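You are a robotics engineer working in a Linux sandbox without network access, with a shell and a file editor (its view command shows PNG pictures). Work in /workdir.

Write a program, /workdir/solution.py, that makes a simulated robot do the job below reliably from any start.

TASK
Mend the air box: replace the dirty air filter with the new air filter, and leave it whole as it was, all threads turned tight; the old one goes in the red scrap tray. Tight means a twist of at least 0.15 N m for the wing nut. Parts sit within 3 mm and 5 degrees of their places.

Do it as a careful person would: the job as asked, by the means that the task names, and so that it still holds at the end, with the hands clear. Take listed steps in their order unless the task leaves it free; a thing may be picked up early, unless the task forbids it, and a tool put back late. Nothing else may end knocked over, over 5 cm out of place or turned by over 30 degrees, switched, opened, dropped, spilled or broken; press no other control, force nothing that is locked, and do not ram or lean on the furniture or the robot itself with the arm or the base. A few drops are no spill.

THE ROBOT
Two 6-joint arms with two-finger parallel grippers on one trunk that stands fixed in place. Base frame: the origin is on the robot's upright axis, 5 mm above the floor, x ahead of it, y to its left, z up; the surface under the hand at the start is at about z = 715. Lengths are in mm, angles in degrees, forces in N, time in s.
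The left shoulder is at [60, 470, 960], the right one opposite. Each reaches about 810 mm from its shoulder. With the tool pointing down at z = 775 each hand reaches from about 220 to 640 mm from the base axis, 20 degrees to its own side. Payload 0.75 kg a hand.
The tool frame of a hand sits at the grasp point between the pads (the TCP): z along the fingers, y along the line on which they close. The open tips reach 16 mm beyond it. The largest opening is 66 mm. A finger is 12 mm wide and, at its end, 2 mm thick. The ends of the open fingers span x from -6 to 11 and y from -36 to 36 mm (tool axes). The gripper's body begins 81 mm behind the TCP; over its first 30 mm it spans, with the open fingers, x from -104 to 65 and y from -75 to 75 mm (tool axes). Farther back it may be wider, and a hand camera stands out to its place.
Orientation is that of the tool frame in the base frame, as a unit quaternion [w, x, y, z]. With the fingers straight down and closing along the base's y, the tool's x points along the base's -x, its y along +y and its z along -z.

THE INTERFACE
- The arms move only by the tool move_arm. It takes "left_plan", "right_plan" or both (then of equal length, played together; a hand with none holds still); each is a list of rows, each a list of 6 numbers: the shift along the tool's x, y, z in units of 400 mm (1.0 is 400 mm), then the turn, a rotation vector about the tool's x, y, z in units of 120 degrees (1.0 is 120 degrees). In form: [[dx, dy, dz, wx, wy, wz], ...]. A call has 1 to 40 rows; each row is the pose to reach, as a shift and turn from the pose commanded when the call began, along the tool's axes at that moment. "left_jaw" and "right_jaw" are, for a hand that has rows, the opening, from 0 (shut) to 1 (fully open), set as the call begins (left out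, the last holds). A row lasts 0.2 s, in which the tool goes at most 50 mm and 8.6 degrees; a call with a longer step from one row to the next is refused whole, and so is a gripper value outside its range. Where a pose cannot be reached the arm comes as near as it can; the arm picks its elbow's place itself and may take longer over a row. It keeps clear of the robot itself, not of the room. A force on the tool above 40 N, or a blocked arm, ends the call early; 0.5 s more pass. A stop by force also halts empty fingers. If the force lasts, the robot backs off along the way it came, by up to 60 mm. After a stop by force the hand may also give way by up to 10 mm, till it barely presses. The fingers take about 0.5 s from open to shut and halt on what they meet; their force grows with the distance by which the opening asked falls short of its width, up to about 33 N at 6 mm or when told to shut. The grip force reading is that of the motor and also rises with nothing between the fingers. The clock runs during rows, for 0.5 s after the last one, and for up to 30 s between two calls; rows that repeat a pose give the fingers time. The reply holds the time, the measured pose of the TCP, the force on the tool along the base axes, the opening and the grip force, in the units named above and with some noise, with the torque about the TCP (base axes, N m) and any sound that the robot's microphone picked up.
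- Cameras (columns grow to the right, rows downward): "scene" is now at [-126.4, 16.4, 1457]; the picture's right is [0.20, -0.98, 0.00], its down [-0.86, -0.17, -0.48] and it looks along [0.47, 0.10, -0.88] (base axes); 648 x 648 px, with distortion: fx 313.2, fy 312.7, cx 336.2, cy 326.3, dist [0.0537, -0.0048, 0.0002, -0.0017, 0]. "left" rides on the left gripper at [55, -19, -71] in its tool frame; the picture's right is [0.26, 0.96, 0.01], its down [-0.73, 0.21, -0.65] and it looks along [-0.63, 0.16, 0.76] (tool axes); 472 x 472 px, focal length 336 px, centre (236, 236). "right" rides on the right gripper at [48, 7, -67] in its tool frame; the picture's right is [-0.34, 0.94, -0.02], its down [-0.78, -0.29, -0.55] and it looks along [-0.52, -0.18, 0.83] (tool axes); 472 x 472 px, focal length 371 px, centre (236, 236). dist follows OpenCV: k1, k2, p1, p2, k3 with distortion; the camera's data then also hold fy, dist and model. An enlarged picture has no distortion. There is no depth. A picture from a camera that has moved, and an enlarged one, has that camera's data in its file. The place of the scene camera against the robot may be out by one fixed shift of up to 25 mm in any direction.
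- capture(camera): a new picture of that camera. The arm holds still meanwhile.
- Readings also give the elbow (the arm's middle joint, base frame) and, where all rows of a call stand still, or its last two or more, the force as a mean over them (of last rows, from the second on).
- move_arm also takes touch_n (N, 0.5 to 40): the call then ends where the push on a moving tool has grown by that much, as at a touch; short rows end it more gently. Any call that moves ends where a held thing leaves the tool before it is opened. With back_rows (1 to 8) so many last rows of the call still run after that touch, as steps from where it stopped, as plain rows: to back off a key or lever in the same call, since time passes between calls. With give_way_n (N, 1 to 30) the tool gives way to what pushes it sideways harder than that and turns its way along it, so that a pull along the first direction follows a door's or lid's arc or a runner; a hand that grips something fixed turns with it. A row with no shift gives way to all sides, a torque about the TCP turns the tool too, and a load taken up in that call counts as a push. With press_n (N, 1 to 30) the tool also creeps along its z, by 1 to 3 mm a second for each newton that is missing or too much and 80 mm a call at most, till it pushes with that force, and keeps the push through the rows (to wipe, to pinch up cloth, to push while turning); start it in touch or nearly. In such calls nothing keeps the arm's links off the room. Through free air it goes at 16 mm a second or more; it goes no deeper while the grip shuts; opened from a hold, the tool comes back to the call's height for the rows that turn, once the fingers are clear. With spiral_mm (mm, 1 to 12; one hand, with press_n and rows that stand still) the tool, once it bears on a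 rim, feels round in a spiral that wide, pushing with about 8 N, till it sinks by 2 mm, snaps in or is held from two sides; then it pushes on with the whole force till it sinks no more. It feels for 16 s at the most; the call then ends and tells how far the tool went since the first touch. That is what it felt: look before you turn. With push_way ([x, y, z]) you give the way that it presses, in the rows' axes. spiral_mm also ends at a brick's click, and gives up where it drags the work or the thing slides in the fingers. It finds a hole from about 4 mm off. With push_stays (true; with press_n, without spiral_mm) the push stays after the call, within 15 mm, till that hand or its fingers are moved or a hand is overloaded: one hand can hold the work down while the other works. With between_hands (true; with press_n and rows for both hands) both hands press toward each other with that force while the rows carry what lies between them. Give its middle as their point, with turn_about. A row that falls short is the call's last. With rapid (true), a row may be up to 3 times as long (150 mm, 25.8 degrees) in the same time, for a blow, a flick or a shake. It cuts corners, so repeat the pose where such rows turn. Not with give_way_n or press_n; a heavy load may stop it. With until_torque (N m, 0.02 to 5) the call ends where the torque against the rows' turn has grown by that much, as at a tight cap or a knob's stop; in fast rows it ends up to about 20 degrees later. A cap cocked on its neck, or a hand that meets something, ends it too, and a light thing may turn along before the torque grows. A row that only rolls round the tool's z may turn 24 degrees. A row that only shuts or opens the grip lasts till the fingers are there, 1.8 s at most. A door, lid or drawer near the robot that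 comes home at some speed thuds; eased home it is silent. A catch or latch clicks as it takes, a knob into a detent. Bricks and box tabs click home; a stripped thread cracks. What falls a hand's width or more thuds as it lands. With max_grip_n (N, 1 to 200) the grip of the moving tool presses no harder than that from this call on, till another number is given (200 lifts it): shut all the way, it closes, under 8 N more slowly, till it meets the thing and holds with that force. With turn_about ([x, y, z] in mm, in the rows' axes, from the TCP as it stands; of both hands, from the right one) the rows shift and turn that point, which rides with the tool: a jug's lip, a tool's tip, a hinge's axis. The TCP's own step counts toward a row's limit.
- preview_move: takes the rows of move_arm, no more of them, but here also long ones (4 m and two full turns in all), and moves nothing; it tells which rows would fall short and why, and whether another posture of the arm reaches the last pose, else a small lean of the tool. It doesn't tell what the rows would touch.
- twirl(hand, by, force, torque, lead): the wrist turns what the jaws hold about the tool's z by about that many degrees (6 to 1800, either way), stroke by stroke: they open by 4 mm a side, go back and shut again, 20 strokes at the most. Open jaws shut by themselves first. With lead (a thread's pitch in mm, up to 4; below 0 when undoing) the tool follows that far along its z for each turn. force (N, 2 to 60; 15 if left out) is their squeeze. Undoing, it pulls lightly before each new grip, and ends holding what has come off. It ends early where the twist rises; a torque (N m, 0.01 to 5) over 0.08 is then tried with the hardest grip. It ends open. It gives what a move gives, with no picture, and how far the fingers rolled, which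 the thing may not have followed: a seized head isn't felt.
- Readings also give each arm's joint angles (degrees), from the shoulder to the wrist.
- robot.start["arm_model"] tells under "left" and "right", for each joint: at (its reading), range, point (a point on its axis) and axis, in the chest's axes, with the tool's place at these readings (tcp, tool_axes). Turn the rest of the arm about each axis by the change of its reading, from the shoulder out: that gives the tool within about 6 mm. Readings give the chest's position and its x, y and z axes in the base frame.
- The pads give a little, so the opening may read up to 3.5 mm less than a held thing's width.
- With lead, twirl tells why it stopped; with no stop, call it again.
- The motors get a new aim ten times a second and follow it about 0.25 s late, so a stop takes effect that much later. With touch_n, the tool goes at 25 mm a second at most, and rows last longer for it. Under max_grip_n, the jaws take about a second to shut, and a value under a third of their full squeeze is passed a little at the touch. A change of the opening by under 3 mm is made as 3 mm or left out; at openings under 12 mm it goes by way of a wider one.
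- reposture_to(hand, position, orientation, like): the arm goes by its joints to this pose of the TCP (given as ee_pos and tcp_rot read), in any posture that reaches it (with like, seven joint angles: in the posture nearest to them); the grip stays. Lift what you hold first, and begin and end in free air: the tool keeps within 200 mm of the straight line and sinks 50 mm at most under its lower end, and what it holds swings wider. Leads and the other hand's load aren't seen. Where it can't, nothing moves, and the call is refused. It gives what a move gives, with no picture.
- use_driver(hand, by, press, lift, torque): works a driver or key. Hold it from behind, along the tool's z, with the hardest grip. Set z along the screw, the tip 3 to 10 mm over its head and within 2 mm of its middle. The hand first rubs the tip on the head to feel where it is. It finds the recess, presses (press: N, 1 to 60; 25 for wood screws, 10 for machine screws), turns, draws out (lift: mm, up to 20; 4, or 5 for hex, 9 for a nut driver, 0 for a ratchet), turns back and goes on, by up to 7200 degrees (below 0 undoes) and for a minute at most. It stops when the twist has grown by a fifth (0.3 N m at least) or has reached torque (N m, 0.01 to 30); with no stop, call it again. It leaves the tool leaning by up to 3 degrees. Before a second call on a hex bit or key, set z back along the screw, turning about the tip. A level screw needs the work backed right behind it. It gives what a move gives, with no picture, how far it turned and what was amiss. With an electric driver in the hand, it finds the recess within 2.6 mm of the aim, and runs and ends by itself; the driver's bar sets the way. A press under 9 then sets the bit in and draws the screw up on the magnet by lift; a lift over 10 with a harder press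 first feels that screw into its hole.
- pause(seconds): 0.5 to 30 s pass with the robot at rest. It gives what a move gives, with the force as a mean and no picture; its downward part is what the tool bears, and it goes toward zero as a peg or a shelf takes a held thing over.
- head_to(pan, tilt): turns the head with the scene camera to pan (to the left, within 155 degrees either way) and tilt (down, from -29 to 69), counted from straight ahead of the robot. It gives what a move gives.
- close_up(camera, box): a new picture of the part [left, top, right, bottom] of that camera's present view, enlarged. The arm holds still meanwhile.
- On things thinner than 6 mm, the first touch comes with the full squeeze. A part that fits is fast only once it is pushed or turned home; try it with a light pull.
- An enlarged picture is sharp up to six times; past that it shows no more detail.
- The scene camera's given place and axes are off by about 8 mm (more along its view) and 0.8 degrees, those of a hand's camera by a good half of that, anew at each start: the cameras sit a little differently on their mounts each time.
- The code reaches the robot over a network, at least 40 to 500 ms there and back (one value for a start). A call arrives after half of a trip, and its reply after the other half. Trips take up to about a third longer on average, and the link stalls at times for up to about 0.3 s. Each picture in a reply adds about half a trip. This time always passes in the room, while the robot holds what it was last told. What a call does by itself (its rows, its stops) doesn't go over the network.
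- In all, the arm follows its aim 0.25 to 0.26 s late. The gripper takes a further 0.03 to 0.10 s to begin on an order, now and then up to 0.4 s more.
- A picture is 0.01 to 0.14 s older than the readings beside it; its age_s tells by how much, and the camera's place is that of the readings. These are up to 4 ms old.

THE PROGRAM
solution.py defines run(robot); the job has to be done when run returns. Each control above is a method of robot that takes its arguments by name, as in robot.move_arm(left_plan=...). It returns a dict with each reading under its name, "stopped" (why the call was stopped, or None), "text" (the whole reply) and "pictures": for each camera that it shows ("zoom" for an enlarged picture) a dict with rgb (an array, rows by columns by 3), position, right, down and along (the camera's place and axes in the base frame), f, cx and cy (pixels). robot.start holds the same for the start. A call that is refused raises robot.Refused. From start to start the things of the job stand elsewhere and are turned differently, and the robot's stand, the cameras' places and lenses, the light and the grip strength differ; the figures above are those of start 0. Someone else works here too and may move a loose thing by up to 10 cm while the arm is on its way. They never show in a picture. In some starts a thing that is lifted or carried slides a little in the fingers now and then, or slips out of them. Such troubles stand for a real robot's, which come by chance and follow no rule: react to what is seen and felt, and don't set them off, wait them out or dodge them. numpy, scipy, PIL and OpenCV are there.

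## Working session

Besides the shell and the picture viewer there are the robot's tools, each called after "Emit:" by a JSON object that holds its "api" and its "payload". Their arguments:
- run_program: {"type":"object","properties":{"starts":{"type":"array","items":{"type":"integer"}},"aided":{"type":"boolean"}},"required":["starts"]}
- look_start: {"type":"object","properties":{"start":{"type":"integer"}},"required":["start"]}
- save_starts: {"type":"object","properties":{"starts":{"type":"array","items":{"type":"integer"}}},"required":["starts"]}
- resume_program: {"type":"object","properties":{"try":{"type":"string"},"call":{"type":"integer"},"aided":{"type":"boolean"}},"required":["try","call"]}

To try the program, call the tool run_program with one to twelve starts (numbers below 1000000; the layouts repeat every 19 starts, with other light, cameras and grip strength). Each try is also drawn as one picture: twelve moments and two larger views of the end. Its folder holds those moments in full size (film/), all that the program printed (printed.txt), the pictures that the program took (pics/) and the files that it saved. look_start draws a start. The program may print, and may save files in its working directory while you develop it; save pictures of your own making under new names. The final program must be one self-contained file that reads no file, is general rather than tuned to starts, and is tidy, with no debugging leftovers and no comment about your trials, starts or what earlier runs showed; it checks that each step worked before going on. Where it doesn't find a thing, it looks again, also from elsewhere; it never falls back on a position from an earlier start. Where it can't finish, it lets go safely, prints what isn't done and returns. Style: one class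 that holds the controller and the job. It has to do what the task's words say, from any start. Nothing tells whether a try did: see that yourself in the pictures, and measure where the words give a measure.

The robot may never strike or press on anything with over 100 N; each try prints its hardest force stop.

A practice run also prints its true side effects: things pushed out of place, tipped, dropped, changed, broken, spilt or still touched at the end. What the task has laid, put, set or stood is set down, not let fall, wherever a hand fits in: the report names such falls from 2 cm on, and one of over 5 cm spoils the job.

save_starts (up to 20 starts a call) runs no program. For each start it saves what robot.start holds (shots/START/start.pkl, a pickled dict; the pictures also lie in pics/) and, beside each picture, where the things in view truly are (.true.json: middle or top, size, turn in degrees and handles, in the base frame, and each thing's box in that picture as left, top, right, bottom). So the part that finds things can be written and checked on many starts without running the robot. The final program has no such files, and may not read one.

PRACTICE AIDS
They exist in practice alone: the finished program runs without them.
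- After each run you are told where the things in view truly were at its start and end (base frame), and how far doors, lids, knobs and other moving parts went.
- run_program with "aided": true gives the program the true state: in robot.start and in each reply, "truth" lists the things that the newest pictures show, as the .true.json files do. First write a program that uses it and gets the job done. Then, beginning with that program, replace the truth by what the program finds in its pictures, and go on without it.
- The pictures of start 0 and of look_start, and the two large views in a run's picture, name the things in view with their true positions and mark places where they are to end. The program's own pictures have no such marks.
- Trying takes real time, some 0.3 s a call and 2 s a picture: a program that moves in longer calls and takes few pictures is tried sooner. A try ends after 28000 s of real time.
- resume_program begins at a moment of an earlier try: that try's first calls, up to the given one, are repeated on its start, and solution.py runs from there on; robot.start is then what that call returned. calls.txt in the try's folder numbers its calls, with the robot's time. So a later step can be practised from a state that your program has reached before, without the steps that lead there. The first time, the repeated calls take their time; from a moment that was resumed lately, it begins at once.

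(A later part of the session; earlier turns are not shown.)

```bash
cd /workdir; cat src/a_vision.py
```

```text
"""Replace the air filter of an air box with two soft arms.

Things are known by their shape: a model is a list of convex parts whose outlines are matched to
edges in the pictures. Poses are 4x4 matrices in the base frame, in mm; angles are in degrees.
"""
import itertools
from contextlib import suppress
from types import SimpleNamespace

import cv2
import numpy as np
from numpy.linalg import inv, norm
from scipy.linalg import block_diag
from scipy.spatial.transform import Rotation


# ---------------------------------------------------------------- geometry

def shift(x=0.0, y=0.0, z=0.0):
    pose = np.eye(4)
    pose[:3, 3] = x, y, z
    return pose


def turn(x=0.0, y=0.0, z=0.0):
    """The turn by a rotation vector."""
    pose = np.eye(4)
    pose[:3, :3] = cv2.Rodrigues(np.radians([x, y, z]))[0]
    return pose


def frame(position, axes):
    pose = shift(*position)
    pose[:3, :3] = Rotation.from_matrix(np.asarray(axes)[:3, :3]).as_matrix()
    return pose


def apply(pose, points):
    return np.asarray(points, float) @ pose[:3, :3].T + pose[:3, 3]


def turn_of(pose):
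    return Rotation.from_matrix(pose[:3, :3]).as_rotvec(degrees=True)


def yaw_of(pose):
    return np.degrees(np.arctan2(pose[1, 0], pose[0, 0]))


def tilt_of(pose):
    return np.degrees(np.arccos(np.clip(pose[2, 2], -1, 1)))


def level(pose):
    return shift(*pose[:3, 3]) @ turn(z=yaw_of(pose))


def nudged(pose, change, pivot=None):
    """The pose shifted by change[:3] and turned by change[3:] about a pivot, all in base axes."""
    pivot = pose[:3, 3] if pivot is None else pivot
    return shift(*(pivot + change[:3])) @ turn(*change[3:]) @ shift(*-pivot) @ pose


def blend(first, second, part):
    return nudged(first, part * np.r_[second[:3, 3] - first[:3, 3], turn_of(second @ inv(first))])


def apart(first, second):
    """The level distance between two poses."""
    return norm(first[:2, 3] - second[:2, 3])


def differ(first, second, distance, angle=20):
    return apart(first, second) > distance or norm(turn_of(first @ inv(second))) > angle


def slide_between(first, second):
    """The level shift and the turn about the upright from one pose to another."""
    return np.r_[(second - first)[:2, 3], 0, 0, 0, yaw_of(second @ inv(first))]


def wrap(angle, period=360):
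    return (angle + period / 2) % period - period / 2


# ---------------------------------------------------------------- shapes

LIGHT, DARK, BLUE, YELLOW, RED, CONTRAST = range(6)


def prism(half_length, half_width, radius, bottom, top, x=0.0):
    """Corner points of an upright prism over a rounded rectangle."""
    angles = np.radians((np.arange(4)[:, None] * 90 + np.linspace(0.01, 89.99, 7)).ravel())
    rays = np.c_[np.cos(angles), np.sin(angles)]
    ring = np.sign(rays) * [half_length - radius, half_width - radius] + radius * rays + [x, 0]
    return np.array([[*point, z] for z in (bottom, top) for point in ring])


def wing(side):
    profile = ((5.9, 1.0), (11.1, 3.1), (15.4, 10.8), (14.5, 16.9), (9.2, 16.9), (5.3, 8.1))
    return np.array([[side * x, y, z] for x, z in profile for y in (-1.4, 1.4)])


def stud(length):
    """So much of a stud's end, in the frame of its tight nut."""
    return [(np.vstack([prism(3, 3, 3, 11 - length, 10), prism(2, 2, 2, 11, 11)]), CONTRAST, 8),
            (prism(3.5, 3.5, 3.5, 9 - length, 10.5 - length), None, 8)]


def fingers(opening):
    """Both fingers in the tool frame: their ends have outlines, the rest only hides."""
    def piece(side, *cuts):
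        return np.array([[x, side * (opening / 2 + y), z] for z, xs, ys in cuts for x in xs for y in ys])

    tip, neck = (16, (0.3, 10), (0, 1.5)), (-8, (-7.6, 15.3), (1.9, 11.3))
    collar, root = (-7, (-9, 17), (0, 13)), (-60, (-30, 20), (0, 55))
    return [part for side in (1, -1)
            for part in ((piece(side, tip, neck), DARK, 0), (piece(side, collar, root), None, 0))]


def placed(model, pose, cue=True):
    """The model moved to a pose; without cue it only hides what lies behind it."""
    return [(apply(pose, points), look if cue else None, layer) for points, look, layer in model]


def corners(model, pose=np.eye(4)):
    return apply(pose, np.vstack([part[0] for part in model]))


def lowest(model, pose):
    return corners(model, pose)[:, 2].min()


def resting(model, attitude):
    """The model turned to an attitude, with its middle over the origin and its lowest point level with it."""
    middle = apply(attitude, [0, 0, corners(model)[:, 2].max() / 2])
    return shift(*-middle[:2], -lowest(model, attitude)) @ attitude


# A part is (corner points, how it stands out from what is behind it, layer).
# Seen from above, it hides the outlines of the other parts up to its own layer; from below, down to it.
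BASE = [(prism(109.8, 59.1, 1, 1.3, 10.3), BLUE, 0), (prism(82.2, 43, 12.3, 10.3, 40), DARK, 1),
        (prism(78.6, 39.4, 9, 40, 40), DARK, 2)]
FILTER = [(prism(45.8, 23.5, 23.5, 0, 5), RED, 2), (prism(43, 21, 21, 5, 50), None, 3),
          (prism(45.8, 23.5, 23.5, 50.2, 55.2), RED, 4)]
COVER = [(prism(82, 43, 12.5, 0, 0), CONTRAST, 4), (prism(82, 43, 12.5, 0, 40), CONTRAST, 5),
         (prism(82, 42.8, 12.5, 40, 40), CONTRAST, 6), *((prism(4.1, 4.1, 4.1, 40, 40, x), DARK, 7) for x in (-64, 64)),
         (prism(14.9, 14.9, 14.9, 40, 66), DARK, 10), (prism(11.3, 11.3, 11.3, 66, 66), DARK, 11)]
NUT = [(prism(6.8, 6.8, 6.8, 0.2, 8.4), YELLOW, 9), (wing(1), YELLOW, 9), (wing(-1), YELLOW, 9)]
LUMP = [(prism(7, 7, 7, 1, 11), YELLOW, 0)]  # a nut that lies any way up
TRAY = [(np.vstack([prism(76, 56, 10, 0, 0), prism(79.3, 59.3, 10, 33, 35)]), RED, 0)]
DECK = [(prism(90.5, 600, 1, 835, 835, 90.5), None, 0)]  # the robot's own, in the base frame
PALM = [(points, None, 0) for points in (prism(23, 76, 5, -108, -78), prism(34, 34, 34, -260, -85),
                                         prism(42, 25, 10, -140, -85, -64), prism(23, 22, 10, -82, -58, 43))]


# ---------------------------------------------------------------- vision

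def picture(data, camera, whole=None):
    """A picture with one plane for each way in which a part can stand out; whole is what it enlarges."""
    colours = cv2.split(cv2.GaussianBlur(np.float32(data["rgb"]), (0, 0), 1.0))
    red, green, blue = colours
    total = red + green + blue + 30
    light = np.log(total)
    glare = np.clip(3.3 * cv2.morphologyEx(light, cv2.MORPH_TOPHAT, np.ones((21, 21))) - 0.33, 0, 1)
    glare *= np.clip((np.minimum(red, green) - 140) / 50, 0, 1)
    planes = [light, -light, 3 * (blue - red) / total, 4.6 * (np.minimum(red, green) - blue) / total + 0.6 * glare,
              3 * (red - green) / total]
    axes = np.transpose([data["right"], data["down"], data["along"]])
    pic = SimpleNamespace(camera=camera, colours=colours, planes=planes, clear=np.ones_like(light), focal=data["f"],
                          centre=np.array([data["cx"], data["cy"]]) - 0.5, pose=frame(data["position"], axes),
                          fix=np.eye(4))
    pic.whole = whole or pic
    scale = pic.focal / pic.whole.focal
    pic.clear = cv2.warpAffine(pic.whole.clear, np.c_[scale * np.eye(2), pic.centre - scale * pic.whole.centre],
                               light.shape[::-1], borderMode=cv2.BORDER_REPLICATE)
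    return pic


def moved(pic, change):
    """A copy of the picture with its camera's pose corrected."""
    return SimpleNamespace(**dict(vars(pic), pose=change @ pic.pose, fix=change @ pic.fix, clear=pic.clear.copy()))


def project(pic, points):
    seen = apply(inv(pic.pose), points)
    return seen[..., :2] / np.maximum(seen[..., 2:], 1.0) * pic.focal + pic.centre


def sample(plane, pixels):
    """Values of a plane at pixels of any shape; zero outside of the picture."""
    flat = np.float32(pixels).reshape(-1, 2)
    rows = np.resize(flat, (len(flat) // 1024 + 1, 1024, 2))
    return cv2.remap(plane, rows, None, cv2.INTER_LINEAR).ravel()[:len(flat)].reshape(pixels.shape[:-1])


def silhouette(pic, points):
    pixels = np.int32(np.clip(project(pic, points), -20000, 20000))
    return cv2.fillConvexPoly(np.zeros(pic.clear.shape, np.uint8), cv2.convexHull(pixels), 1) > 0


def hide(pic, model, pose):
    """Leave out of all matching what lies behind this model."""
    for points, _, _ in placed(model, pose):
        pic.clear[silhouette(pic, points)] = 0


def outline(model, eye, spacing):
    """Points on the visible outlines of a model, the outlines' directions there, and their cues."""
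    facing = Rotation.align_vectors([[0, 0, 1]], [-eye / norm(eye)])[0].as_matrix()

    def flatten(points):
        rays = (points - eye) @ facing.T
        return np.float32(rays[:, :2] / np.maximum(rays[:, 2:], 1.0) * norm(eye))

    rings = [points[cv2.convexHull(flatten(points), returnPoints=False).ravel()] for points, _, _ in model]
    flats = [flatten(ring) for ring in rings]
    found = []
    for ring, flat, (own, cue, layer) in zip(rings, flats, model):
        if cue is None:
            continue
        lengths = norm(np.roll(flat, -1, 0) - flat, axis=1)
        ends = np.cumsum(lengths)
        number = int((ends[-1] + 40) / spacing)
        marks = (np.arange(number) + 0.5) / number * ends[-1]
        side = np.searchsorted(ends, marks)
        ways = (np.roll(ring, -1, 0) - ring)[side]
        points = ring[side] + ways * (1 - (ends[side] - marks) / lengths[side])[:, None]
        covers = [other for other, (shape, _, rank) in zip(flats, model)
                  if other is not flat and (rank - layer) * (eye[2] - max(own[:, 2].min(), shape[:, 2].min())) >= 0]
        keep = np.array([all(cv2.pointPolygonTest(other, spot.tolist(), True) < -0.7 for other in covers)
                         for spot in flatten(points)])
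        found.append((points[keep], (ways / norm(ways, axis=1)[:, None])[keep], np.full(keep.sum(), cue)))
    return [np.concatenate(column) for column in zip(*found)]


def traced(pic, model, pose, spacing=3):
    """The outline at a pose: its points, their pixels, the outward normals there and the cues."""
    points, ways, cues = outline(model, apply(inv(pose), pic.pose[:3, 3]), spacing)
    pixels = project(pic, apply(pose, points))
    along = project(pic, apply(pose, points + 0.1 * ways)) - pixels
    normals = along[:, ::-1] * [1, -1] / (norm(along, axis=1)[:, None] + 1e-9)
    return points, pixels, normals, cues


def steps(pic, cues, inside, outside):
    """How much more the inside pixels show each cue than the outside ones; cues go by the first axis."""
    result = np.zeros(inside.shape[:-1], np.float32)
    for cue in np.unique(cues):
        rises = [sample(pic.planes[plane], inside[cues == cue]) - sample(pic.planes[plane], outside[cues == cue])
                 for plane in ((LIGHT, RED) if cue == CONTRAST else (cue,))]
        result[cues == cue] = norm(rises, axis=0) if cue == CONTRAST else rises[0]
    return result


def in_view(pic, model, pose):
    """The part of the traced outline that nothing hides."""
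    points, pixels, normals, cues = traced(pic, model, pose)
    seen = sample(pic.clear, pixels - 4 * normals) * sample(pic.clear, pixels + 4 * normals) > 0.99
    return points[seen], pixels[seen], normals[seen], cues[seen]


def nearest_edges(pic, model, pose, reach):
    """For each outline point in view: the best edge within reach, with its normal and weight."""
    points, pixels, normals, cues = in_view(pic, model, pose)
    if not len(points):
        return points, pixels, normals, cues
    offsets = np.arange(-reach - 1, reach + 2)
    across = normals[:, None, None]
    spots = pixels[:, None, None] + across * offsets[:, None, None] + across[..., ::-1] * [[-1, 1], [0, 0], [1, -1]]
    slope = norm([(sample(plane, spots - across) - sample(plane, spots + across)).mean(2) for plane in pic.colours],
                 axis=0)
    inside, outside = spots[:, 1:-1] - 3 * across, spots[:, 1:-1] + 3 * across
    middle = slope[:, 1:-1]
    strength = np.tanh(steps(pic, cues, inside, outside).mean(2) / 0.2) * np.clip((middle - 2) / 6, 0, 1)
    strength *= (middle >= slope[:, :-2]) & (middle > slope[:, 2:])
    strength *= (sample(pic.clear, inside) * sample(pic.clear, outside)).min(2) > 0.99
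    best = (strength * middle ** 0.2 * np.exp(-0.5 * (offsets[1:-1] / reach) ** 2)).argmax(1)
    rows = np.arange(len(best))
    before, peak, after = (slope[rows, best + k] for k in range(3))
    offset = offsets[best + 1] + np.clip(0.5 * (before - after) / np.minimum(before - 2 * peak + after, -1e-6), -1, 1)
    return points, pixels + normals * offset[:, None], normals, np.clip(2.5 * strength[rows, best] - 0.25, 0, 1)


def fit(pics, model, guess, doubt, reaches=(8, 5, 3, 3)):
    """Refine a pose in one or more pictures; doubt is the guess's error in x, y, z and about them.

    Returns the pose and the share of the outline in view that lies on an edge.
    """
    change, prior = np.zeros(6), np.diag(np.array(doubt, float) ** -2)
    for reach in reaches:
        found = [nearest_edges(pic, model, nudged(guess, change), reach) for pic in pics]
        weights = np.concatenate([each[3] for each in found])
        if len(weights) < 6:
            return guess, 0.0

        def misses(trial):
            pose = nudged(guess, trial)
            return np.concatenate([((project(pic, apply(pose, points)) - edges) * normals).sum(1)
                                   for pic, (points, edges, normals, _) in zip(pics, found)])

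        for round_ in range(4):
            miss = misses(change)
            slopes = np.array([misses(change + 1e-3 * unit) - miss for unit in np.eye(6)]) / 1e-3
            spread = max(reach / (2 + round_), 1.0)
            trust = weights / (1 + (miss / spread) ** 2) ** 2 / spread ** 2
            change -= np.linalg.solve(slopes * trust @ slopes.T + prior, slopes @ (trust * miss) + prior @ change)
    expected = max(len(weights) + 2, sum(len(traced(pic, model, guess)[0]) for pic in pics) / 4)
    return nudged(guess, change), ((abs(misses(change)) < 1.8) * weights).sum() / expected


def merits(pic, model, guess, shifts, step):
    """For each shift of a guess: how much of its outline shows its cues, and how much of it counts."""
    points, _, normals, cues = traced(pic, model, guess, 4 + 1.5 * step)
    points = apply(guess, points)
    pixels = project(pic, points[:, None] + shifts)
    gap = np.maximum(0.8 * step * pic.focal / norm(points - pic.pose[:3, 3], axis=1), 1.5)
    inside, outside = (pixels + sign * (normals * gap[:, None])[:, None] for sign in (-1, 1))
    seen = sample(pic.clear, inside) * sample(pic.clear, outside) > 0.99
    merit = np.tanh(steps(pic, cues, inside, outside) / 0.4) * np.where(cues == CONTRAST, 0.5, 1)[:, None]
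    return (merit * seen).sum(0), seen.sum(0) + 0.2 * len(points) + 1


def search(pics, model, guesses, span, step, keep=4):
    """The most likely few poses among the guesses shifted level by up to span."""
    line = np.arange(-(span // step), span // step + 1) * step
    shifts = np.array([[x, y, 0.0] for x in line for y in line])
    ranked = []
    for guess in guesses:
        scores = np.divide(*np.sum([merits(pic, model, guess, shifts, step) for pic in pics], axis=0))
        ranked += [(scores[k], shift(*shifts[k]) @ guess) for k in np.argsort(-scores)[:12 * keep]]
    chosen = []
    for _, pose in sorted(ranked, key=lambda entry: -entry[0]):
        if all(norm((pose - other)[:3, 3]) > 2.5 * step or norm(turn_of(pose @ inv(other))) > 25 for other in chosen):
            chosen.append(pose)
            if len(chosen) == keep:
                break
    return chosen


def match(pics, model, guesses, span, step, doubt, keep=4):
    """The best fitting pose near the guesses, and its quality.

    The first guess wins unless it is clearly beaten by a pose that shows about as much of the model.
    """
    scale = pics[0].focal / norm(guesses[0][:3, 3] - pics[0].pose[:3, 3])
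    reaches = [reach for reach in (20, 12) if reach < 3 * step * scale] + [8, 5, 3, 3]
    fits = [fit(pics, model, guesses[0], doubt)]
    fits += [fit(pics, model, start, doubt, reaches) for start in search(pics, model, guesses, span, step, keep)]
    shown = np.array([1 + sum(len(in_view(pic, model, pose)[0]) for pic in pics) for pose, _ in fits])
    scores = [quality for _, quality in fits] * np.clip(1.15 * shown / shown[0], 0.7, 1)
    scores[0] += 0.06
    return fits[scores.argmax()]


def turned(pose, most, step):
    """The pose itself and its turns about the upright, by up to most either way."""
    return [nudged(pose, np.r_[0, 0, 0, 0, 0, yaw]) for yaw in sorted(np.arange(-most, most + 1, step), key=abs)]


# ---------------------------------------------------------------- arm kinematics

DOWN = turn(y=180)
JOINTS = [0, 1, 3, 4, 5, 6]  # the third of the seven readings is no joint
TOOL_LENGTH = 199.7          # from the wrist to the TCP
EASY_REACH = 590             # from the shoulder to the wrist
LEANING_REACH = 712          # from the shoulder to the TCP of a leaning tool
ROLL_LIMIT = 170
STOP_LAG = np.array([0, -1.2, -0.2, 0, 0, 0])  # the aim that a stopped arm keeps against its weight


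def forward(arm, angles):
    """The tool's pose at these joint angles, and its Jacobian."""
    chain, axes, pivots = arm.chest, [], []
    for joint, angle in zip(JOINTS, angles):
        axis, pivot = np.array(arm.model["axis"][joint]), np.array(arm.model["point"][joint])
        axes.append(chain[:3, :3] @ axis)
        pivots.append(apply(chain, pivot))
        chain = chain @ shift(*pivot) @ turn(*(axis / norm(axis) * (angle - arm.model["at"][joint]))) @ shift(*-pivot)
    pose = chain @ arm.tip
    return pose, np.radians(np.c_[np.cross(axes, pose[:3, 3] - pivots), TOOL_LENGTH * np.array(axes)].T)


def backward(arm, pose, angles):
    """The joint angles for a pose, next to the given ones."""
    for _ in range(30):
        reached, jacobian = forward(arm, angles)
        miss = np.r_[(pose - reached)[:3, 3], TOOL_LENGTH * np.radians(turn_of(pose @ inv(reached)))]
        if norm(miss) < 0.01:
            break
        change = np.linalg.solve(jacobian.T @ jacobian + 1e-3 * np.eye(6), jacobian.T @ miss)
        angles = angles + change * min(1, 10 / abs(change).max())
    return angles


def lag(arm, angles, ways):
    """Where weight and friction leave each joint against its aim, after moving down (-1) or up (1)."""
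    upper, fore = np.sin(np.radians([angles[1] + 11.3, angles[1] + angles[2]])) - [0, 1]
    falling = arm.bias[0] + [-0.13, -1.59 - 1.67 * upper - 0.72 * fore, -0.8, -0.15, -0.24, -0.17]
    rising = arm.bias[1] + [0.13, 0.07 - 0.41 * upper - 0.12 * fore, 0.03, 0.16, 0.28, 0.13]
    return (falling + rising + ways * (rising - falling)) / 2


def lean_of(pose):
    """The smallest turn that takes the upright to the pose's z."""
    axis = np.cross([0, 0, 1], pose[:3, 2])
    return axis / (norm(axis) + 1e-12) * tilt_of(pose)


def stance(arm, pose):
    """A tool pose as the wrist's place from the shoulder, its bearing, the lean and the roll against the bearing."""
    wrist = apply(pose, [0, 0, -TOOL_LENGTH]) - arm.shoulder
    bearing, lean = np.degrees(np.arctan2(wrist[1], wrist[0])), lean_of(pose @ DOWN)
    return wrist, bearing, lean, wrap(yaw_of(turn(*-lean) @ pose @ DOWN) - bearing)


def stretch(arm, pose):
    """How far the wrist is from the shoulder with the tool upright over a nut at this pose."""
    return norm(pose[:3, 3] + [0, 0, 40] + TOOL_LENGTH * arm.skew[2, :3] - arm.shoulder)


def full_reach(wrists):
    """How far from the shoulder the wrist gets in these directions; downward, the shoulder's range limits it."""
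    dips = np.degrees(np.arctan2(-wrists[..., 2], norm(wrists[..., :2], axis=-1)))
    return 606 * np.cos(np.radians(np.maximum(8.7, 12 + dips)))


def within_reach(arm, pose, pivot=None):
    """The pose, leaned toward the shoulder about a pivot as far as the arm needs."""
    for _ in range(180):
        wrist = stance(arm, pose)[0]
        if norm(wrist) <= full_reach(wrist):
            return pose
        pose = nudged(pose, np.r_[0, 0, 0, wrist[1], -wrist[0], 0] * 0.25 / norm(wrist[:2]), pivot)
    raise InterruptedError(f"the {arm.name} arm cannot reach that far")


def path(arm, start, goal, pace):
    """Poses on which the wrist goes straight and rolls the way that avoids its limit."""
    (wrist, bearing, lean, roll), (wrist_end, bearing_end, lean_end, roll_end) = stance(arm, start), stance(arm, goal)
    swing = wrap(bearing_end - bearing) + np.clip(roll_end, -ROLL_LIMIT - 3, ROLL_LIMIT + 3) - roll
    count = int(max(norm((goal - start)[:3, 3]) / pace, abs(swing) / 7, norm(lean_end - lean) / 3)) + 1
    return [shift(*(arm.shoulder + wrist + part * (wrist_end - wrist))) @ turn(*(lean + part * (lean_end - lean)))
            @ turn(z=bearing + roll + part * swing) @ DOWN @ shift(z=TOOL_LENGTH)
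            for part in np.arange(1, count + 1) / count]


# ---------------------------------------------------------------- the table from above

CELL = 5
GRID = np.dstack(np.meshgrid(np.arange(0, 850, CELL), np.arange(-750, 750, CELL)))


def cells(points):
    return (np.asarray(points)[..., :2] - GRID[0, 0]) / CELL


def footprint(points):
    patch = np.zeros(GRID.shape[:2], np.uint8)
    return cv2.fillConvexPoly(patch, cv2.convexHull(np.int32(cells(points).round())), 1) > 0


def grown(chart, margin):
    size = 2 * round(margin / CELL) + 1
    return cv2.dilate(np.float32(chart), cv2.getStructuringElement(cv2.MORPH_ELLIPSE, (size, size)))
```

```bash
cd /workdir; sed -n 1,430p src/b_job.py
```

```text
# ---------------------------------------------------------------- the job

POOR_FIT, FAIR_FIT, GOOD_FIT = 0.35, 0.45, 0.55
FLAT = [0.01] * 3     # the doubt about a known height and tilt
IMPOSSIBLE = 1e5      # cost of a pose that the arm cannot take
DETOUR = 300          # cost of putting a thing down on its way
PAD_CENTRE = 4.5      # the pads lie this far along the tool's x from the roll axis
WING_SPAN = 30
THREAD = 6            # turns, and mm, from a nut's first bite to its seat
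TIGHT = 0.46          # N m as read; covers all friction on top of the twist asked for
LIGHT_PULL = 11       # N as read; a little more than the joints' friction
ROUGH_TABLE = 720     # the height at which the search begins
DECK_EDGE, DECK_TOP = 185, 835  # the robot's own deck
WING_GRASP = shift(z=20.5) @ turn(z=90) @ DOWN
PROBES = [(0, 0)] * 3 + [(radius * np.cos(angle), radius * np.sin(angle))
                         for radius, count in ((1.6, 6), (3.2, 10)) for angle in np.arange(count) * 2 * np.pi / count]
HAND = np.array([[x, y, z] for z, xs, ys in (  # fingertips, fingers, camera and body, in the tool frame
    (16, (5,), (-30, 30)), (-20, (-12, 18), (-45, 45)), (-50, (-20, 10), (-65, 65)), (-55, (70,), (-25, 25)),
    (-81, (-104, -50, 0, 65), (-75, -25, 25, 75))) for x in xs for y in ys])


def side_grips(middle, half_width, cant=0):
    """The pads' poses across the top and bottom of a thing, from either of its long sides."""
    return [shift(0, -side * half_width, middle) @ turn(x=side * (90 + cant)) @ turn(y=lean)
            for side in (1, -1) for lean in (0, -14, 14)]


def thing(name, model, room, seat=None, **traits):
    """What is known of a thing.

    room: half sizes of the table that it takes up, with the fingers. seat: its pose in the box.
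    catch: how far over the seat it stops if it misses. lean: how far the tool may lean there.
    tip: a tilt from which it rights itself. widths: the fingers' opening on it along each of its axes.
    grips: the pads' poses on it. spare_grips: more of them, for when it has toppled or is hard to reach.
    rests, leanings: how it may lie on a level top, and on other things. spot: the table room set aside for it.
    where: "box", "tray", "table", "hand", "astray" if it came to lie elsewhere, or None if it has to be sought.
    tried: the grasps that were tried on it where it lies. undone: how far a nut has been unscrewed.
    """
    return SimpleNamespace(name=name, model=model, room=prism(*room, 10, 0, 0), seat=seat, pose=None, spot=None,
                           tried=[], middle=shift(z=corners(model)[:, 2].max() / 2), **traits)


class AirBoxRepair:
    """The controller and the job. A step raises InterruptedError to be begun anew, RuntimeError to give up."""

    def __init__(self, robot):
        self.robot = robot
        self.state = dict(robot.start)
        self.arms = [self.new_arm(name) for name in ("left", "right")]
        self.held = self.hold = None  # the thing in the hand and its pose in the tool frame
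        self.link = np.eye(4)         # from where the hand reckons the held thing to be to where it is seen
        self.views = []               # of the resting cameras, their poses corrected by the box
        self.overview = self.table = self.tall = None
        self.drawn = np.zeros(6)      # how far the hands have slid and turned the box
        self.box = thing("air box", BASE, (115, 65), where="table")
        self.tray = thing("scrap tray", TRAY, (85, 65), where="table")
        self.cover = thing(
            "cover", COVER, (90, 51), shift(z=40), where="box", catch=14, lean=8, tip=43, widths=(30, 30, 40),
            grips=[shift(z=60)], spare_grips=side_grips(20, 38) + side_grips(20, 38, 12),
            rests=[turn(x) for x in (0, 90, -90, 138, -138)],
            leanings=[turn(x, y) for x in (0, -18, 18, -36, 36) for y in (0, -18, 18)])
        self.old, self.new = self.filters = [thing(
            name, FILTER, (55, 42), shift(z=14), where=where, catch=6, lean=22, tip=30, widths=(0, 47, 55),
            grips=[shift(z=48) @ turn(y=lean) for lean in (0, -7, 7, -14, 14)],
            spare_grips=[shift(z=48) @ turn(y=lean) for lean in (-20, 20)] + side_grips(27.6, 24),
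            rests=[turn(x) for x in (0, 90, -90)],
            leanings=[turn(y=y) @ turn(x) for x in (0, -25, 25, -60, 60, -90, 90) for y in (0, -25, 25)])
            for name, where in (("dirty filter", "box"), ("new filter", "table"))]
        self.nuts = [thing(
            name, NUT, (32, 22), shift(x, 0, 80 + THREAD), where="box", catch=5, lean=8, tip=30,
            widths=(WING_SPAN, 13.5, 0), undone=0,
            grips=[shift(z=4) @ turn(x, y) @ shift(z=14.5) for x, y in ((0, 0), (0, -16), (0, 16), (-15, 0), (15, 0))],
            spare_grips=[shift(z=10) @ turn(x=side * angle) @ turn(z=90) @ shift(z=12.5)
                         for side in (1, -1) for angle in range(60, 131, 10)],
            rests=[turn(x) for x in (0, 90, -90, 122, -122)],
            leanings=[turn(x) @ turn(z=roll) for x in (90, -90) for roll in (16, -16)])
            for name, x in (("first wing nut", 64), ("second wing nut", -64))]
        self.parts = [*self.filters, self.cover, *self.nuts]
        self.things = [self.box, self.tray, *self.parts]

    # ------------------------------------------------------------ moving an arm

    def new_arm(self, name):
        """skew: the tool's true turn against its readings. mount: the camera's true pose against its data.

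        view: the camera's picture from the arm's rest. out: whether the arm has left its rest.
        command: the pose last commanded. bias: what has been learnt about the joints' lag.
        """
        model = self.state["arm_model"][name]
        chest = shift(*self.state["chest position"])
        shoulder = apply(chest, model["point"][1])
        return SimpleNamespace(name=name, model=model, chest=chest, shoulder=shoulder,
                               tip=frame(model["tcp"], np.transpose(model["tool_axes"])), view=None, out=False,
                               command=None, bias=np.zeros((2, 6)), skew=np.eye(4), mount=np.eye(4))

    def call(self, control, **arguments):
        reply = getattr(self.robot, control)(**arguments)
        self.state.update(reply)
        return reply

    def reading(self, key):
        return self.state[f"{self.arm.name}_{key}"]

    def read_pose(self):
        return frame(self.reading("ee_pos"), Rotation.from_quat(np.roll(self.reading("tcp_rot"), -1)).as_matrix())

    def joints(self):
        return backward(self.arm, self.read_pose(), np.array(self.reading("joint angles"))[JOINTS])

    def tool(self):
        """Where the tool truly is."""
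        return frame(self.reading("ee_pos"), self.arm.skew @ self.read_pose())

    def as_read(self, pose):
        return frame(pose[:3, 3], self.arm.skew.T @ pose)

    def reachable(self, pose, pivot=None):
        pose = within_reach(self.arm, self.as_read(pose), pivot)
        return frame(pose[:3, 3], self.arm.skew @ pose)

    def play(self, rows, **options):
        """Run rows given in mm and degrees, and notice if the held thing gets lost."""
        arm = self.arm
        options[f"{arm.name}_plan"] = (np.array(rows) / [400, 400, 400, 120, 120, 120]).tolist()
        stopped = self.call("move_arm", **options)["stopped"]
        arm.command = arm.command @ shift(*rows[-1][:3]) @ turn(*rows[-1][3:])
        if stopped:
            arm.command = forward(arm, self.joints() + STOP_LAG)[0]
        if self.held and (self.reading("opening") < 2 or "left the tool" in (stopped or "")):
            lost, self.held = self.held, None
            lost.pose, lost.where = self.tool() @ self.hold, None
            raise InterruptedError(f"the {lost.name} slipped out of the fingers")
        return stopped

    def command(self, poses):
        """Send the arm's aim through these poses."""
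        aims = [self.arm.command]
        for pose in poses:
            step = inv(aims[-1]) @ pose
            count = int(max(norm(step[:3, 3]) / 48, norm(turn_of(step)) / 8)) + 1
            aims += [blend(aims[-1], pose, part) for part in np.arange(1, count + 1) / count]
        for first in range(1, len(aims), 22):
            rows = inv(self.arm.command) @ np.array(aims[first:first + 22])
            stopped = self.play([np.r_[row[:3, 3], turn_of(row)] for row in rows])
            if stopped:
                raise InterruptedError(f"the arm was stopped: {stopped}")

    def move(self, goal, pace=30, learn=False):
        """Move the tool, aiming each joint ahead by its lag. In free air it can learn from the miss."""
        arm, course = self.arm, [self.joints()]
        for pose in path(arm, self.read_pose(), within_reach(arm, self.as_read(goal)), pace):
            course.append(backward(arm, pose, course[-1]))
        slack = [0.02, 0.025, 0.04, 0.06, 0.06, 0.1]
        ways = np.sign(course[-1] - course[0]) * (abs(course[-1] - course[0]) > slack)
        last, aims = course[0], []
        for angles in course[1:]:
            moving = abs(angles - last) > slack
            ways, last = np.where(moving, np.sign(angles - last), ways), np.where(moving, angles, last)
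            if not aims:
                aims.append(course[0] + lag(arm, angles, ways))
            aims.append(angles + lag(arm, angles, ways))
        self.command([forward(arm, angles)[0] for angles in aims + aims[-1:]])
        if learn and not self.strained():
            arm.bias += np.clip(course[-1] - self.joints(), -0.6, 0.6) * np.where([ways < 0, ways > 0], 0.45, 0.2)

    def strained(self):
        """Whether the tool meets more force than the joints' friction explains."""
        force = self.reading("wrist_force")
        return force[2] > 13 or norm(force) > 30

    def settle(self, goal, tolerance=1.0, pace=10):
        """Correct the tool's pose till it is at the goal, or just clear of what it comes to bear on."""
        goal = self.reachable(goal)
        for _ in range(8):
            miss = inv(goal) @ self.tool()
            if max(norm(miss[:3, 3] * [1, 1, 0.6]), norm(turn_of(miss))) < tolerance:
                return
            self.move(goal, pace, learn=True)
            if self.strained():
                self.move(shift(z=max((self.tool() - goal)[2, 3], 0) + 1) @ goal, pace)
                return

    def lower(self, goal, press=0):
        """Sink in short stages till press beyond the goal or a touch; returns the height left.

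        Friction alone can hold the tool back or read as some newtons, but hardly both at once.
        """
        height = (self.tool() - goal)[2, 3]
        for aim in [*np.linspace(height, -press, int(abs(height + press) / 5) + 2)[1:], -press - 3, -press - 6]:
            if aim < -press and height < 3:
                break
            self.move(shift(z=aim) @ goal, 2.5)
            height, force = (self.tool() - goal)[2, 3], self.reading("wrist_force")[2]
            if force > np.interp(height - aim, (1, 3), (14, 7.5)) or height - aim > 14:
                break
        return height

    def travel(self, goal, pace=30):
        """Go up, across and down, no higher than it takes to clear what lies on the way."""
        start, goal = self.tool(), self.reachable(goal)
        points = np.vstack([HAND[:2], corners(self.held.model, self.hold)]) if self.held else HAND[:2]
        poses, chart = [start] + path(self.arm, start, goal, 25), grown(self.heights(), 15)
        hang = max(pose[2, 3] - apply(pose, points)[:, 2].min() for pose in poses)
        height = chart[footprint(np.vstack([apply(pose, points) for pose in poses]))].max()
        height += hang + (38 if self.held else 20)
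        for pose in poses:
            body = apply(pose, HAND)
            height = max(height, pose[2, 3] + (sample(chart, cells(body)) + 10 - body[:, 2]).max())
        if start[2, 3] < height - 4:
            self.move(shift(z=height - start[2, 3]) @ start, pace / 3)
        self.move(shift(z=max(height - goal[2, 3], 0)) @ goal, pace)

    def ease(self):
        """Aim where the tool is, so that the arm pushes no way."""
        angles = self.joints()
        self.command([forward(self.arm, angles + lag(self.arm, angles, 0))[0]])

    def spin(self, angle, pace=23, **options):
        """Roll the wrist alone; positive is anticlockwise from above."""
        count = int(np.ceil(abs(angle) / pace)) or 1
        stopped = self.play([[0, 0, 0, 0, 0, -angle * k / count] for k in range(1, count + 1)], **options)
        if stopped:
            self.ease()
        return stopped

    def jaws(self, opening):
        self.play([[0.0] * 6], **{f"{self.arm.name}_jaw": opening / 66})

    def roll(self, pose):
        return stance(self.arm, self.as_read(pose))[3]

    def porch(self):
        """A high pose between the arm's rest and the work."""
        way = self.box.pose[:2, 3] - self.arm.shoulder[:2]
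        return shift(*(self.arm.shoulder + [*(380 * way / norm(way)), 70])) @ DOWN

    def rest(self):
        """A pose aside of the work, from which the hand's camera sees the box past the fingertips."""
        shoulder = self.arm.shoulder
        wrist = shoulder + [190, 30 * np.sign(shoulder[1]), 290]
        way = (self.box.pose[:3, 3] if self.overview else [400, 0, ROUGH_TABLE]) - wrist
        heading, slant = np.degrees(np.arctan2([way[1], norm(way[:2])], [way[0], -way[2]]))
        return shift(*wrist) @ turn(z=heading) @ turn(y=12 - slant) @ DOWN @ shift(z=TOOL_LENGTH)

    def stow(self):
        """Take the arm to its rest, out of the scene camera's view and of the other arm's way."""
        arm = self.arm
        if arm.out:
            self.travel(self.porch(), 40)
        if arm.out or not arm.view:
            rest = self.rest()
            self.call("reposture_to", hand=arm.name, position=rest[:3, 3].tolist(),
                      orientation=np.roll(Rotation.from_matrix(rest[:3, :3]).as_quat(), 1).tolist())
            arm.command, arm.out = rest, False
            self.play([[0.0] * 6] * 4, **({} if self.held else {f"{arm.name}_jaw": 1}))
            arm.view = self.hand_picture()

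    def use(self, arm):
        if arm is not self.arm:
            self.stow()
            self.arm = arm
        if not arm.out:
            arm.out, self.views = True, [view for view in self.views if view.camera != arm.name]
            self.move(self.porch(), 40)

    # ------------------------------------------------------------ looking

    def overlook(self):
        """The scene camera's whole view, free of distortion."""
        size = len(self.robot.start["pictures"]["scene"]["rgb"])
        return picture(self.call("close_up", camera="scene", box=[0, 0, size, size])["pictures"]["zoom"], "scene")

    def close_up(self, view, pose, span):
        """A new, enlarged picture around a pose, from a camera that has not moved since this view."""
        whole, size = moved(view.whole, view.fix), len(view.whole.clear)
        half = np.clip(span * whole.focal / norm((pose - whole.pose)[:3, 3]), size / 12, size / 2)
        middle = np.clip(project(whole, pose[:3, 3]), half, size - half)
        reply = self.call("close_up", camera=view.camera, box=np.r_[middle - half, middle + half].astype(int).tolist())
        return moved(picture(reply["pictures"]["zoom"], view.camera, view.whole), view.fix)

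    def hand_picture(self, mask=True):
        name = self.arm.name
        pic = picture(self.call("capture", camera=name)["pictures"][name], name)
        pic.pose = self.tool() @ self.arm.mount @ inv(self.read_pose()) @ pic.pose
        if mask:
            hide(pic, fingers(self.reading("opening")), self.tool())
        return pic

    def registered(self, view, known):
        """A resting camera's view with its pose corrected by the box; the scene camera tells where the box stands."""
        better, guesses = view, turned(self.box.pose, 6, 3)
        for span, step, least in ((140, 5, POOR_FIT), (20, 2, FAIR_FIT)):
            pic = self.screen(self.close_up(better, self.box.pose @ shift(z=35), 120 + span), self.box, self.box.pose)
            doubt = [8, 8, 2, 0.5, 0.5, 6] if view.camera in known else [8, 8, 8, step, step, 6]
            seen, quality = match([pic], self.model_of(self.box), guesses, span, step, doubt, 8)
            if quality < least:
                return view
            ray = (seen - pic.pose)[:3, 3]
            if view.camera == "scene":
                self.note(self.box, level(shift(*ray * (self.box.pose - seen)[2, 3] / ray[2]) @ seen))
            aim = Rotation.align_vectors((self.box.pose - pic.pose)[:3, 3], ray)[0].as_rotvec(degrees=True)
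            change = nudged(np.eye(4), np.r_[0, 0, 0, aim], pic.pose[:3, 3])
            better, guesses = moved(better, change), [change @ seen] + turned(self.box.pose, 6, 3)
        self.views.append(moved(view.whole, self.box.pose @ inv(seen) @ pic.fix))
        return self.views[-1]

    def step_back(self):
        """Rest the arms, so that all three cameras see the box."""
        self.stow()
        known, self.views = [view.camera for view in self.views], []
        self.overview = self.registered(self.overview, known)
        for arm in self.arms:
            arm.view = self.registered(arm.view, known)
        if not self.views:
            self.lose(self.box)

    @staticmethod
    def lose(item):
        item.where = None
        raise InterruptedError(f"the {item.name} is not where it was")

    def model_of(self, item):
        """A thing as it looks now: the box with what is on it, and a filter that is no redder than the tray."""
        if item.model is FILTER and self.table is not None and apart(item.pose, self.tray.pose) < 130:
            return [(points, None if cue is None else CONTRAST, layer) for points, cue, layer in FILTER]
        if item is not self.box:
            return item.model
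        shut = self.cover.where in ("box", None)
        model = BASE + placed(COVER, self.cover.seat, cue=self.cover.where) * shut
        if any(part.where == "box" for part in self.filters) and not shut:
            model += placed(FILTER, self.new.seat, cue=False)  # it has too much play to go by
        for nut in self.nuts:
            model += placed(NUT[:1] if nut.where == "box" else stud(8 if shut else 29), nut.seat @ shift(z=-THREAD))
        return model

    def screen(self, pic, item, pose):
        """Leave out of a picture the things that stand between the camera and a thing at this pose."""
        place, line = footprint([pose[:3, 3]]), footprint([pose[:3, 3], pic.pose[:3, 3]])
        for other in self.things:
            if other is not item and other.where in ("table", "tray", "astray"):
                hollow = other is self.tray or other is self.box and self.cover.where != "box"
                model = BASE if other is self.box and hollow else self.model_of(other)
                for points, _, _ in placed(model, other.pose):
                    top, patch = points[points[:, 2] > points[:, 2].max() - 1], footprint(points)
                    if top[0, 2] > pose[2, 3] + 12 and (patch & line).any():
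                        mouth = silhouette(pic, 0.9 * top + 0.1 * top.mean(0)) & (hollow and (patch & place).any())
                        pic.clear[silhouette(pic, points) & ~mouth] = 0
        return pic

    def note(self, item, pose):
        """Keep a thing's pose; what is on the box goes with the box."""
        if item.tried and differ(item.pose, pose, 20):
            item.tried = []
        item.pose = pose
        for part in self.parts:
            if item is self.box and part.where == "box":
                twist = yaw_of(inv(pose) @ part.pose) if part.model is NUT and part.pose is not None else 0
                part.pose = pose @ part.seat @ turn(z=twist)

    def sight(self, item, span=8, spin=6, tilt=2.0, pic=None):
        """Find a thing near its known pose with the hand's camera.

        The things stand level, so a small tilt in the picture is the hand's own. From a doubt about
        the tilt of 2 degrees on, the hand is levelled by it.
        """
        pic = pic or self.hand_picture()
        step = min(1.5 + span / 12, 2.5 if item.model is NUT else 6)
        rises = (0, -18, 18) if item is self.box and span > 40 else (0,)
        turns = turned(item.pose, spin, 15 if item.model is NUT else 6)
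        guesses = [shift(z=rise) @ pose for rise in rises for pose in turns]
        pose, quality = match([pic], self.model_of(item), guesses, span, step, [6, 6, 3 + span / 8, tilt, tilt, 6])
        if quality < GOOD_FIT:
            return False
        if tilt >= 2 and tilt_of(pose) < (10 if item is self.box else 3.5):
            change = np.r_[0, 0, 0, -lean_of(pose)]
            pose, pic.pose = (nudged(seen, change, self.tool()[:3, 3]) for seen in (pose, pic.pose))
            self.arm.skew = nudged(self.arm.skew, change)
        self.note(item, pose)
        return True

    def expect(self, item, span=8, spin=6, tilt=2.0):
        """Sight a thing, further afield if it has been moved."""
        pic = self.hand_picture()
        for other in self.parts:
            if other is not item and other.model is item.model and other.where:
                length, width, height = corners(other.model).max(0)
                hide(pic, [(prism(length + 8, width + 8, 5, 0, height), None, 0)], other.pose)
        if not (self.sight(item, span, spin, tilt, pic) or self.sight(item, 120, 90, tilt, pic)):
            self.lose(item)
        return pic

    def sight_hold(self):
        """See how the held thing sits in the fingers; tells whether it could be made out."""
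        pics = [moved(self.hand_picture(), inv(self.tool()))]
        self.held.pose = self.tool() @ self.hold
        model = self.model_of(self.held)
        hold, quality = match(pics, model, turned(self.hold, 30, 5), 4, 1.5, [3, 1, 3, 0.3, 2, 4])
        if quality < 0.7:
            slides = [shift(z=sink) @ turn(y=tip) @ turn(z=twist) @ self.hold
                      for sink in range(-4, 17, 4) for tip in range(-24, 25, 8) for twist in (-10, 0, 10)]
            slid = match(pics, model, [hold] + slides, 8, 2, [4, 1, 4, 0.5, 5, 5])
            if slid[1] > quality + 0.12 * (quality >= GOOD_FIT):
                hold, quality = slid
        if quality >= GOOD_FIT:
            self.hold = hold
        return quality >= GOOD_FIT

    def watch(self, view, guess):
        """Where a resting camera sees the held part against the box, or None."""
        item, tool, hand = self.held, guess @ inv(self.hold), fingers(self.reading("opening"))
        pic = self.close_up(view, *((guess, 80) if item.model is NUT else (self.box.pose @ shift(z=50), 145)))
        around = self.screen(moved(pic, np.eye(4)), self.box, self.box.pose)
        hide(around, placed(item.model, self.hold) + hand + PALM, tool)
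        box, quality = fit([around], self.model_of(self.box), self.box.pose, [4, 4, *FLAT, 3])
        if quality < POOR_FIT:
            return None
        if quality > FAIR_FIT or item is self.cover:  # the cover hides and shades most of the box
            self.box.where = "table"
        if item.model is FILTER:
            self.screen(pic, item, guess)
        if item.model is NUT:
            seen, quality = self.match_held_nut(pic, guess, placed(hand, inv(self.hold)))
        else:
            hide(pic, hand + PALM, tool)
            seen, quality = match([pic], item.model, [guess], 12, 2, [4, 4, 0.01, 2, 2, 3])
        return self.box.pose @ inv(box) @ seen if quality > GOOD_FIT else None
```

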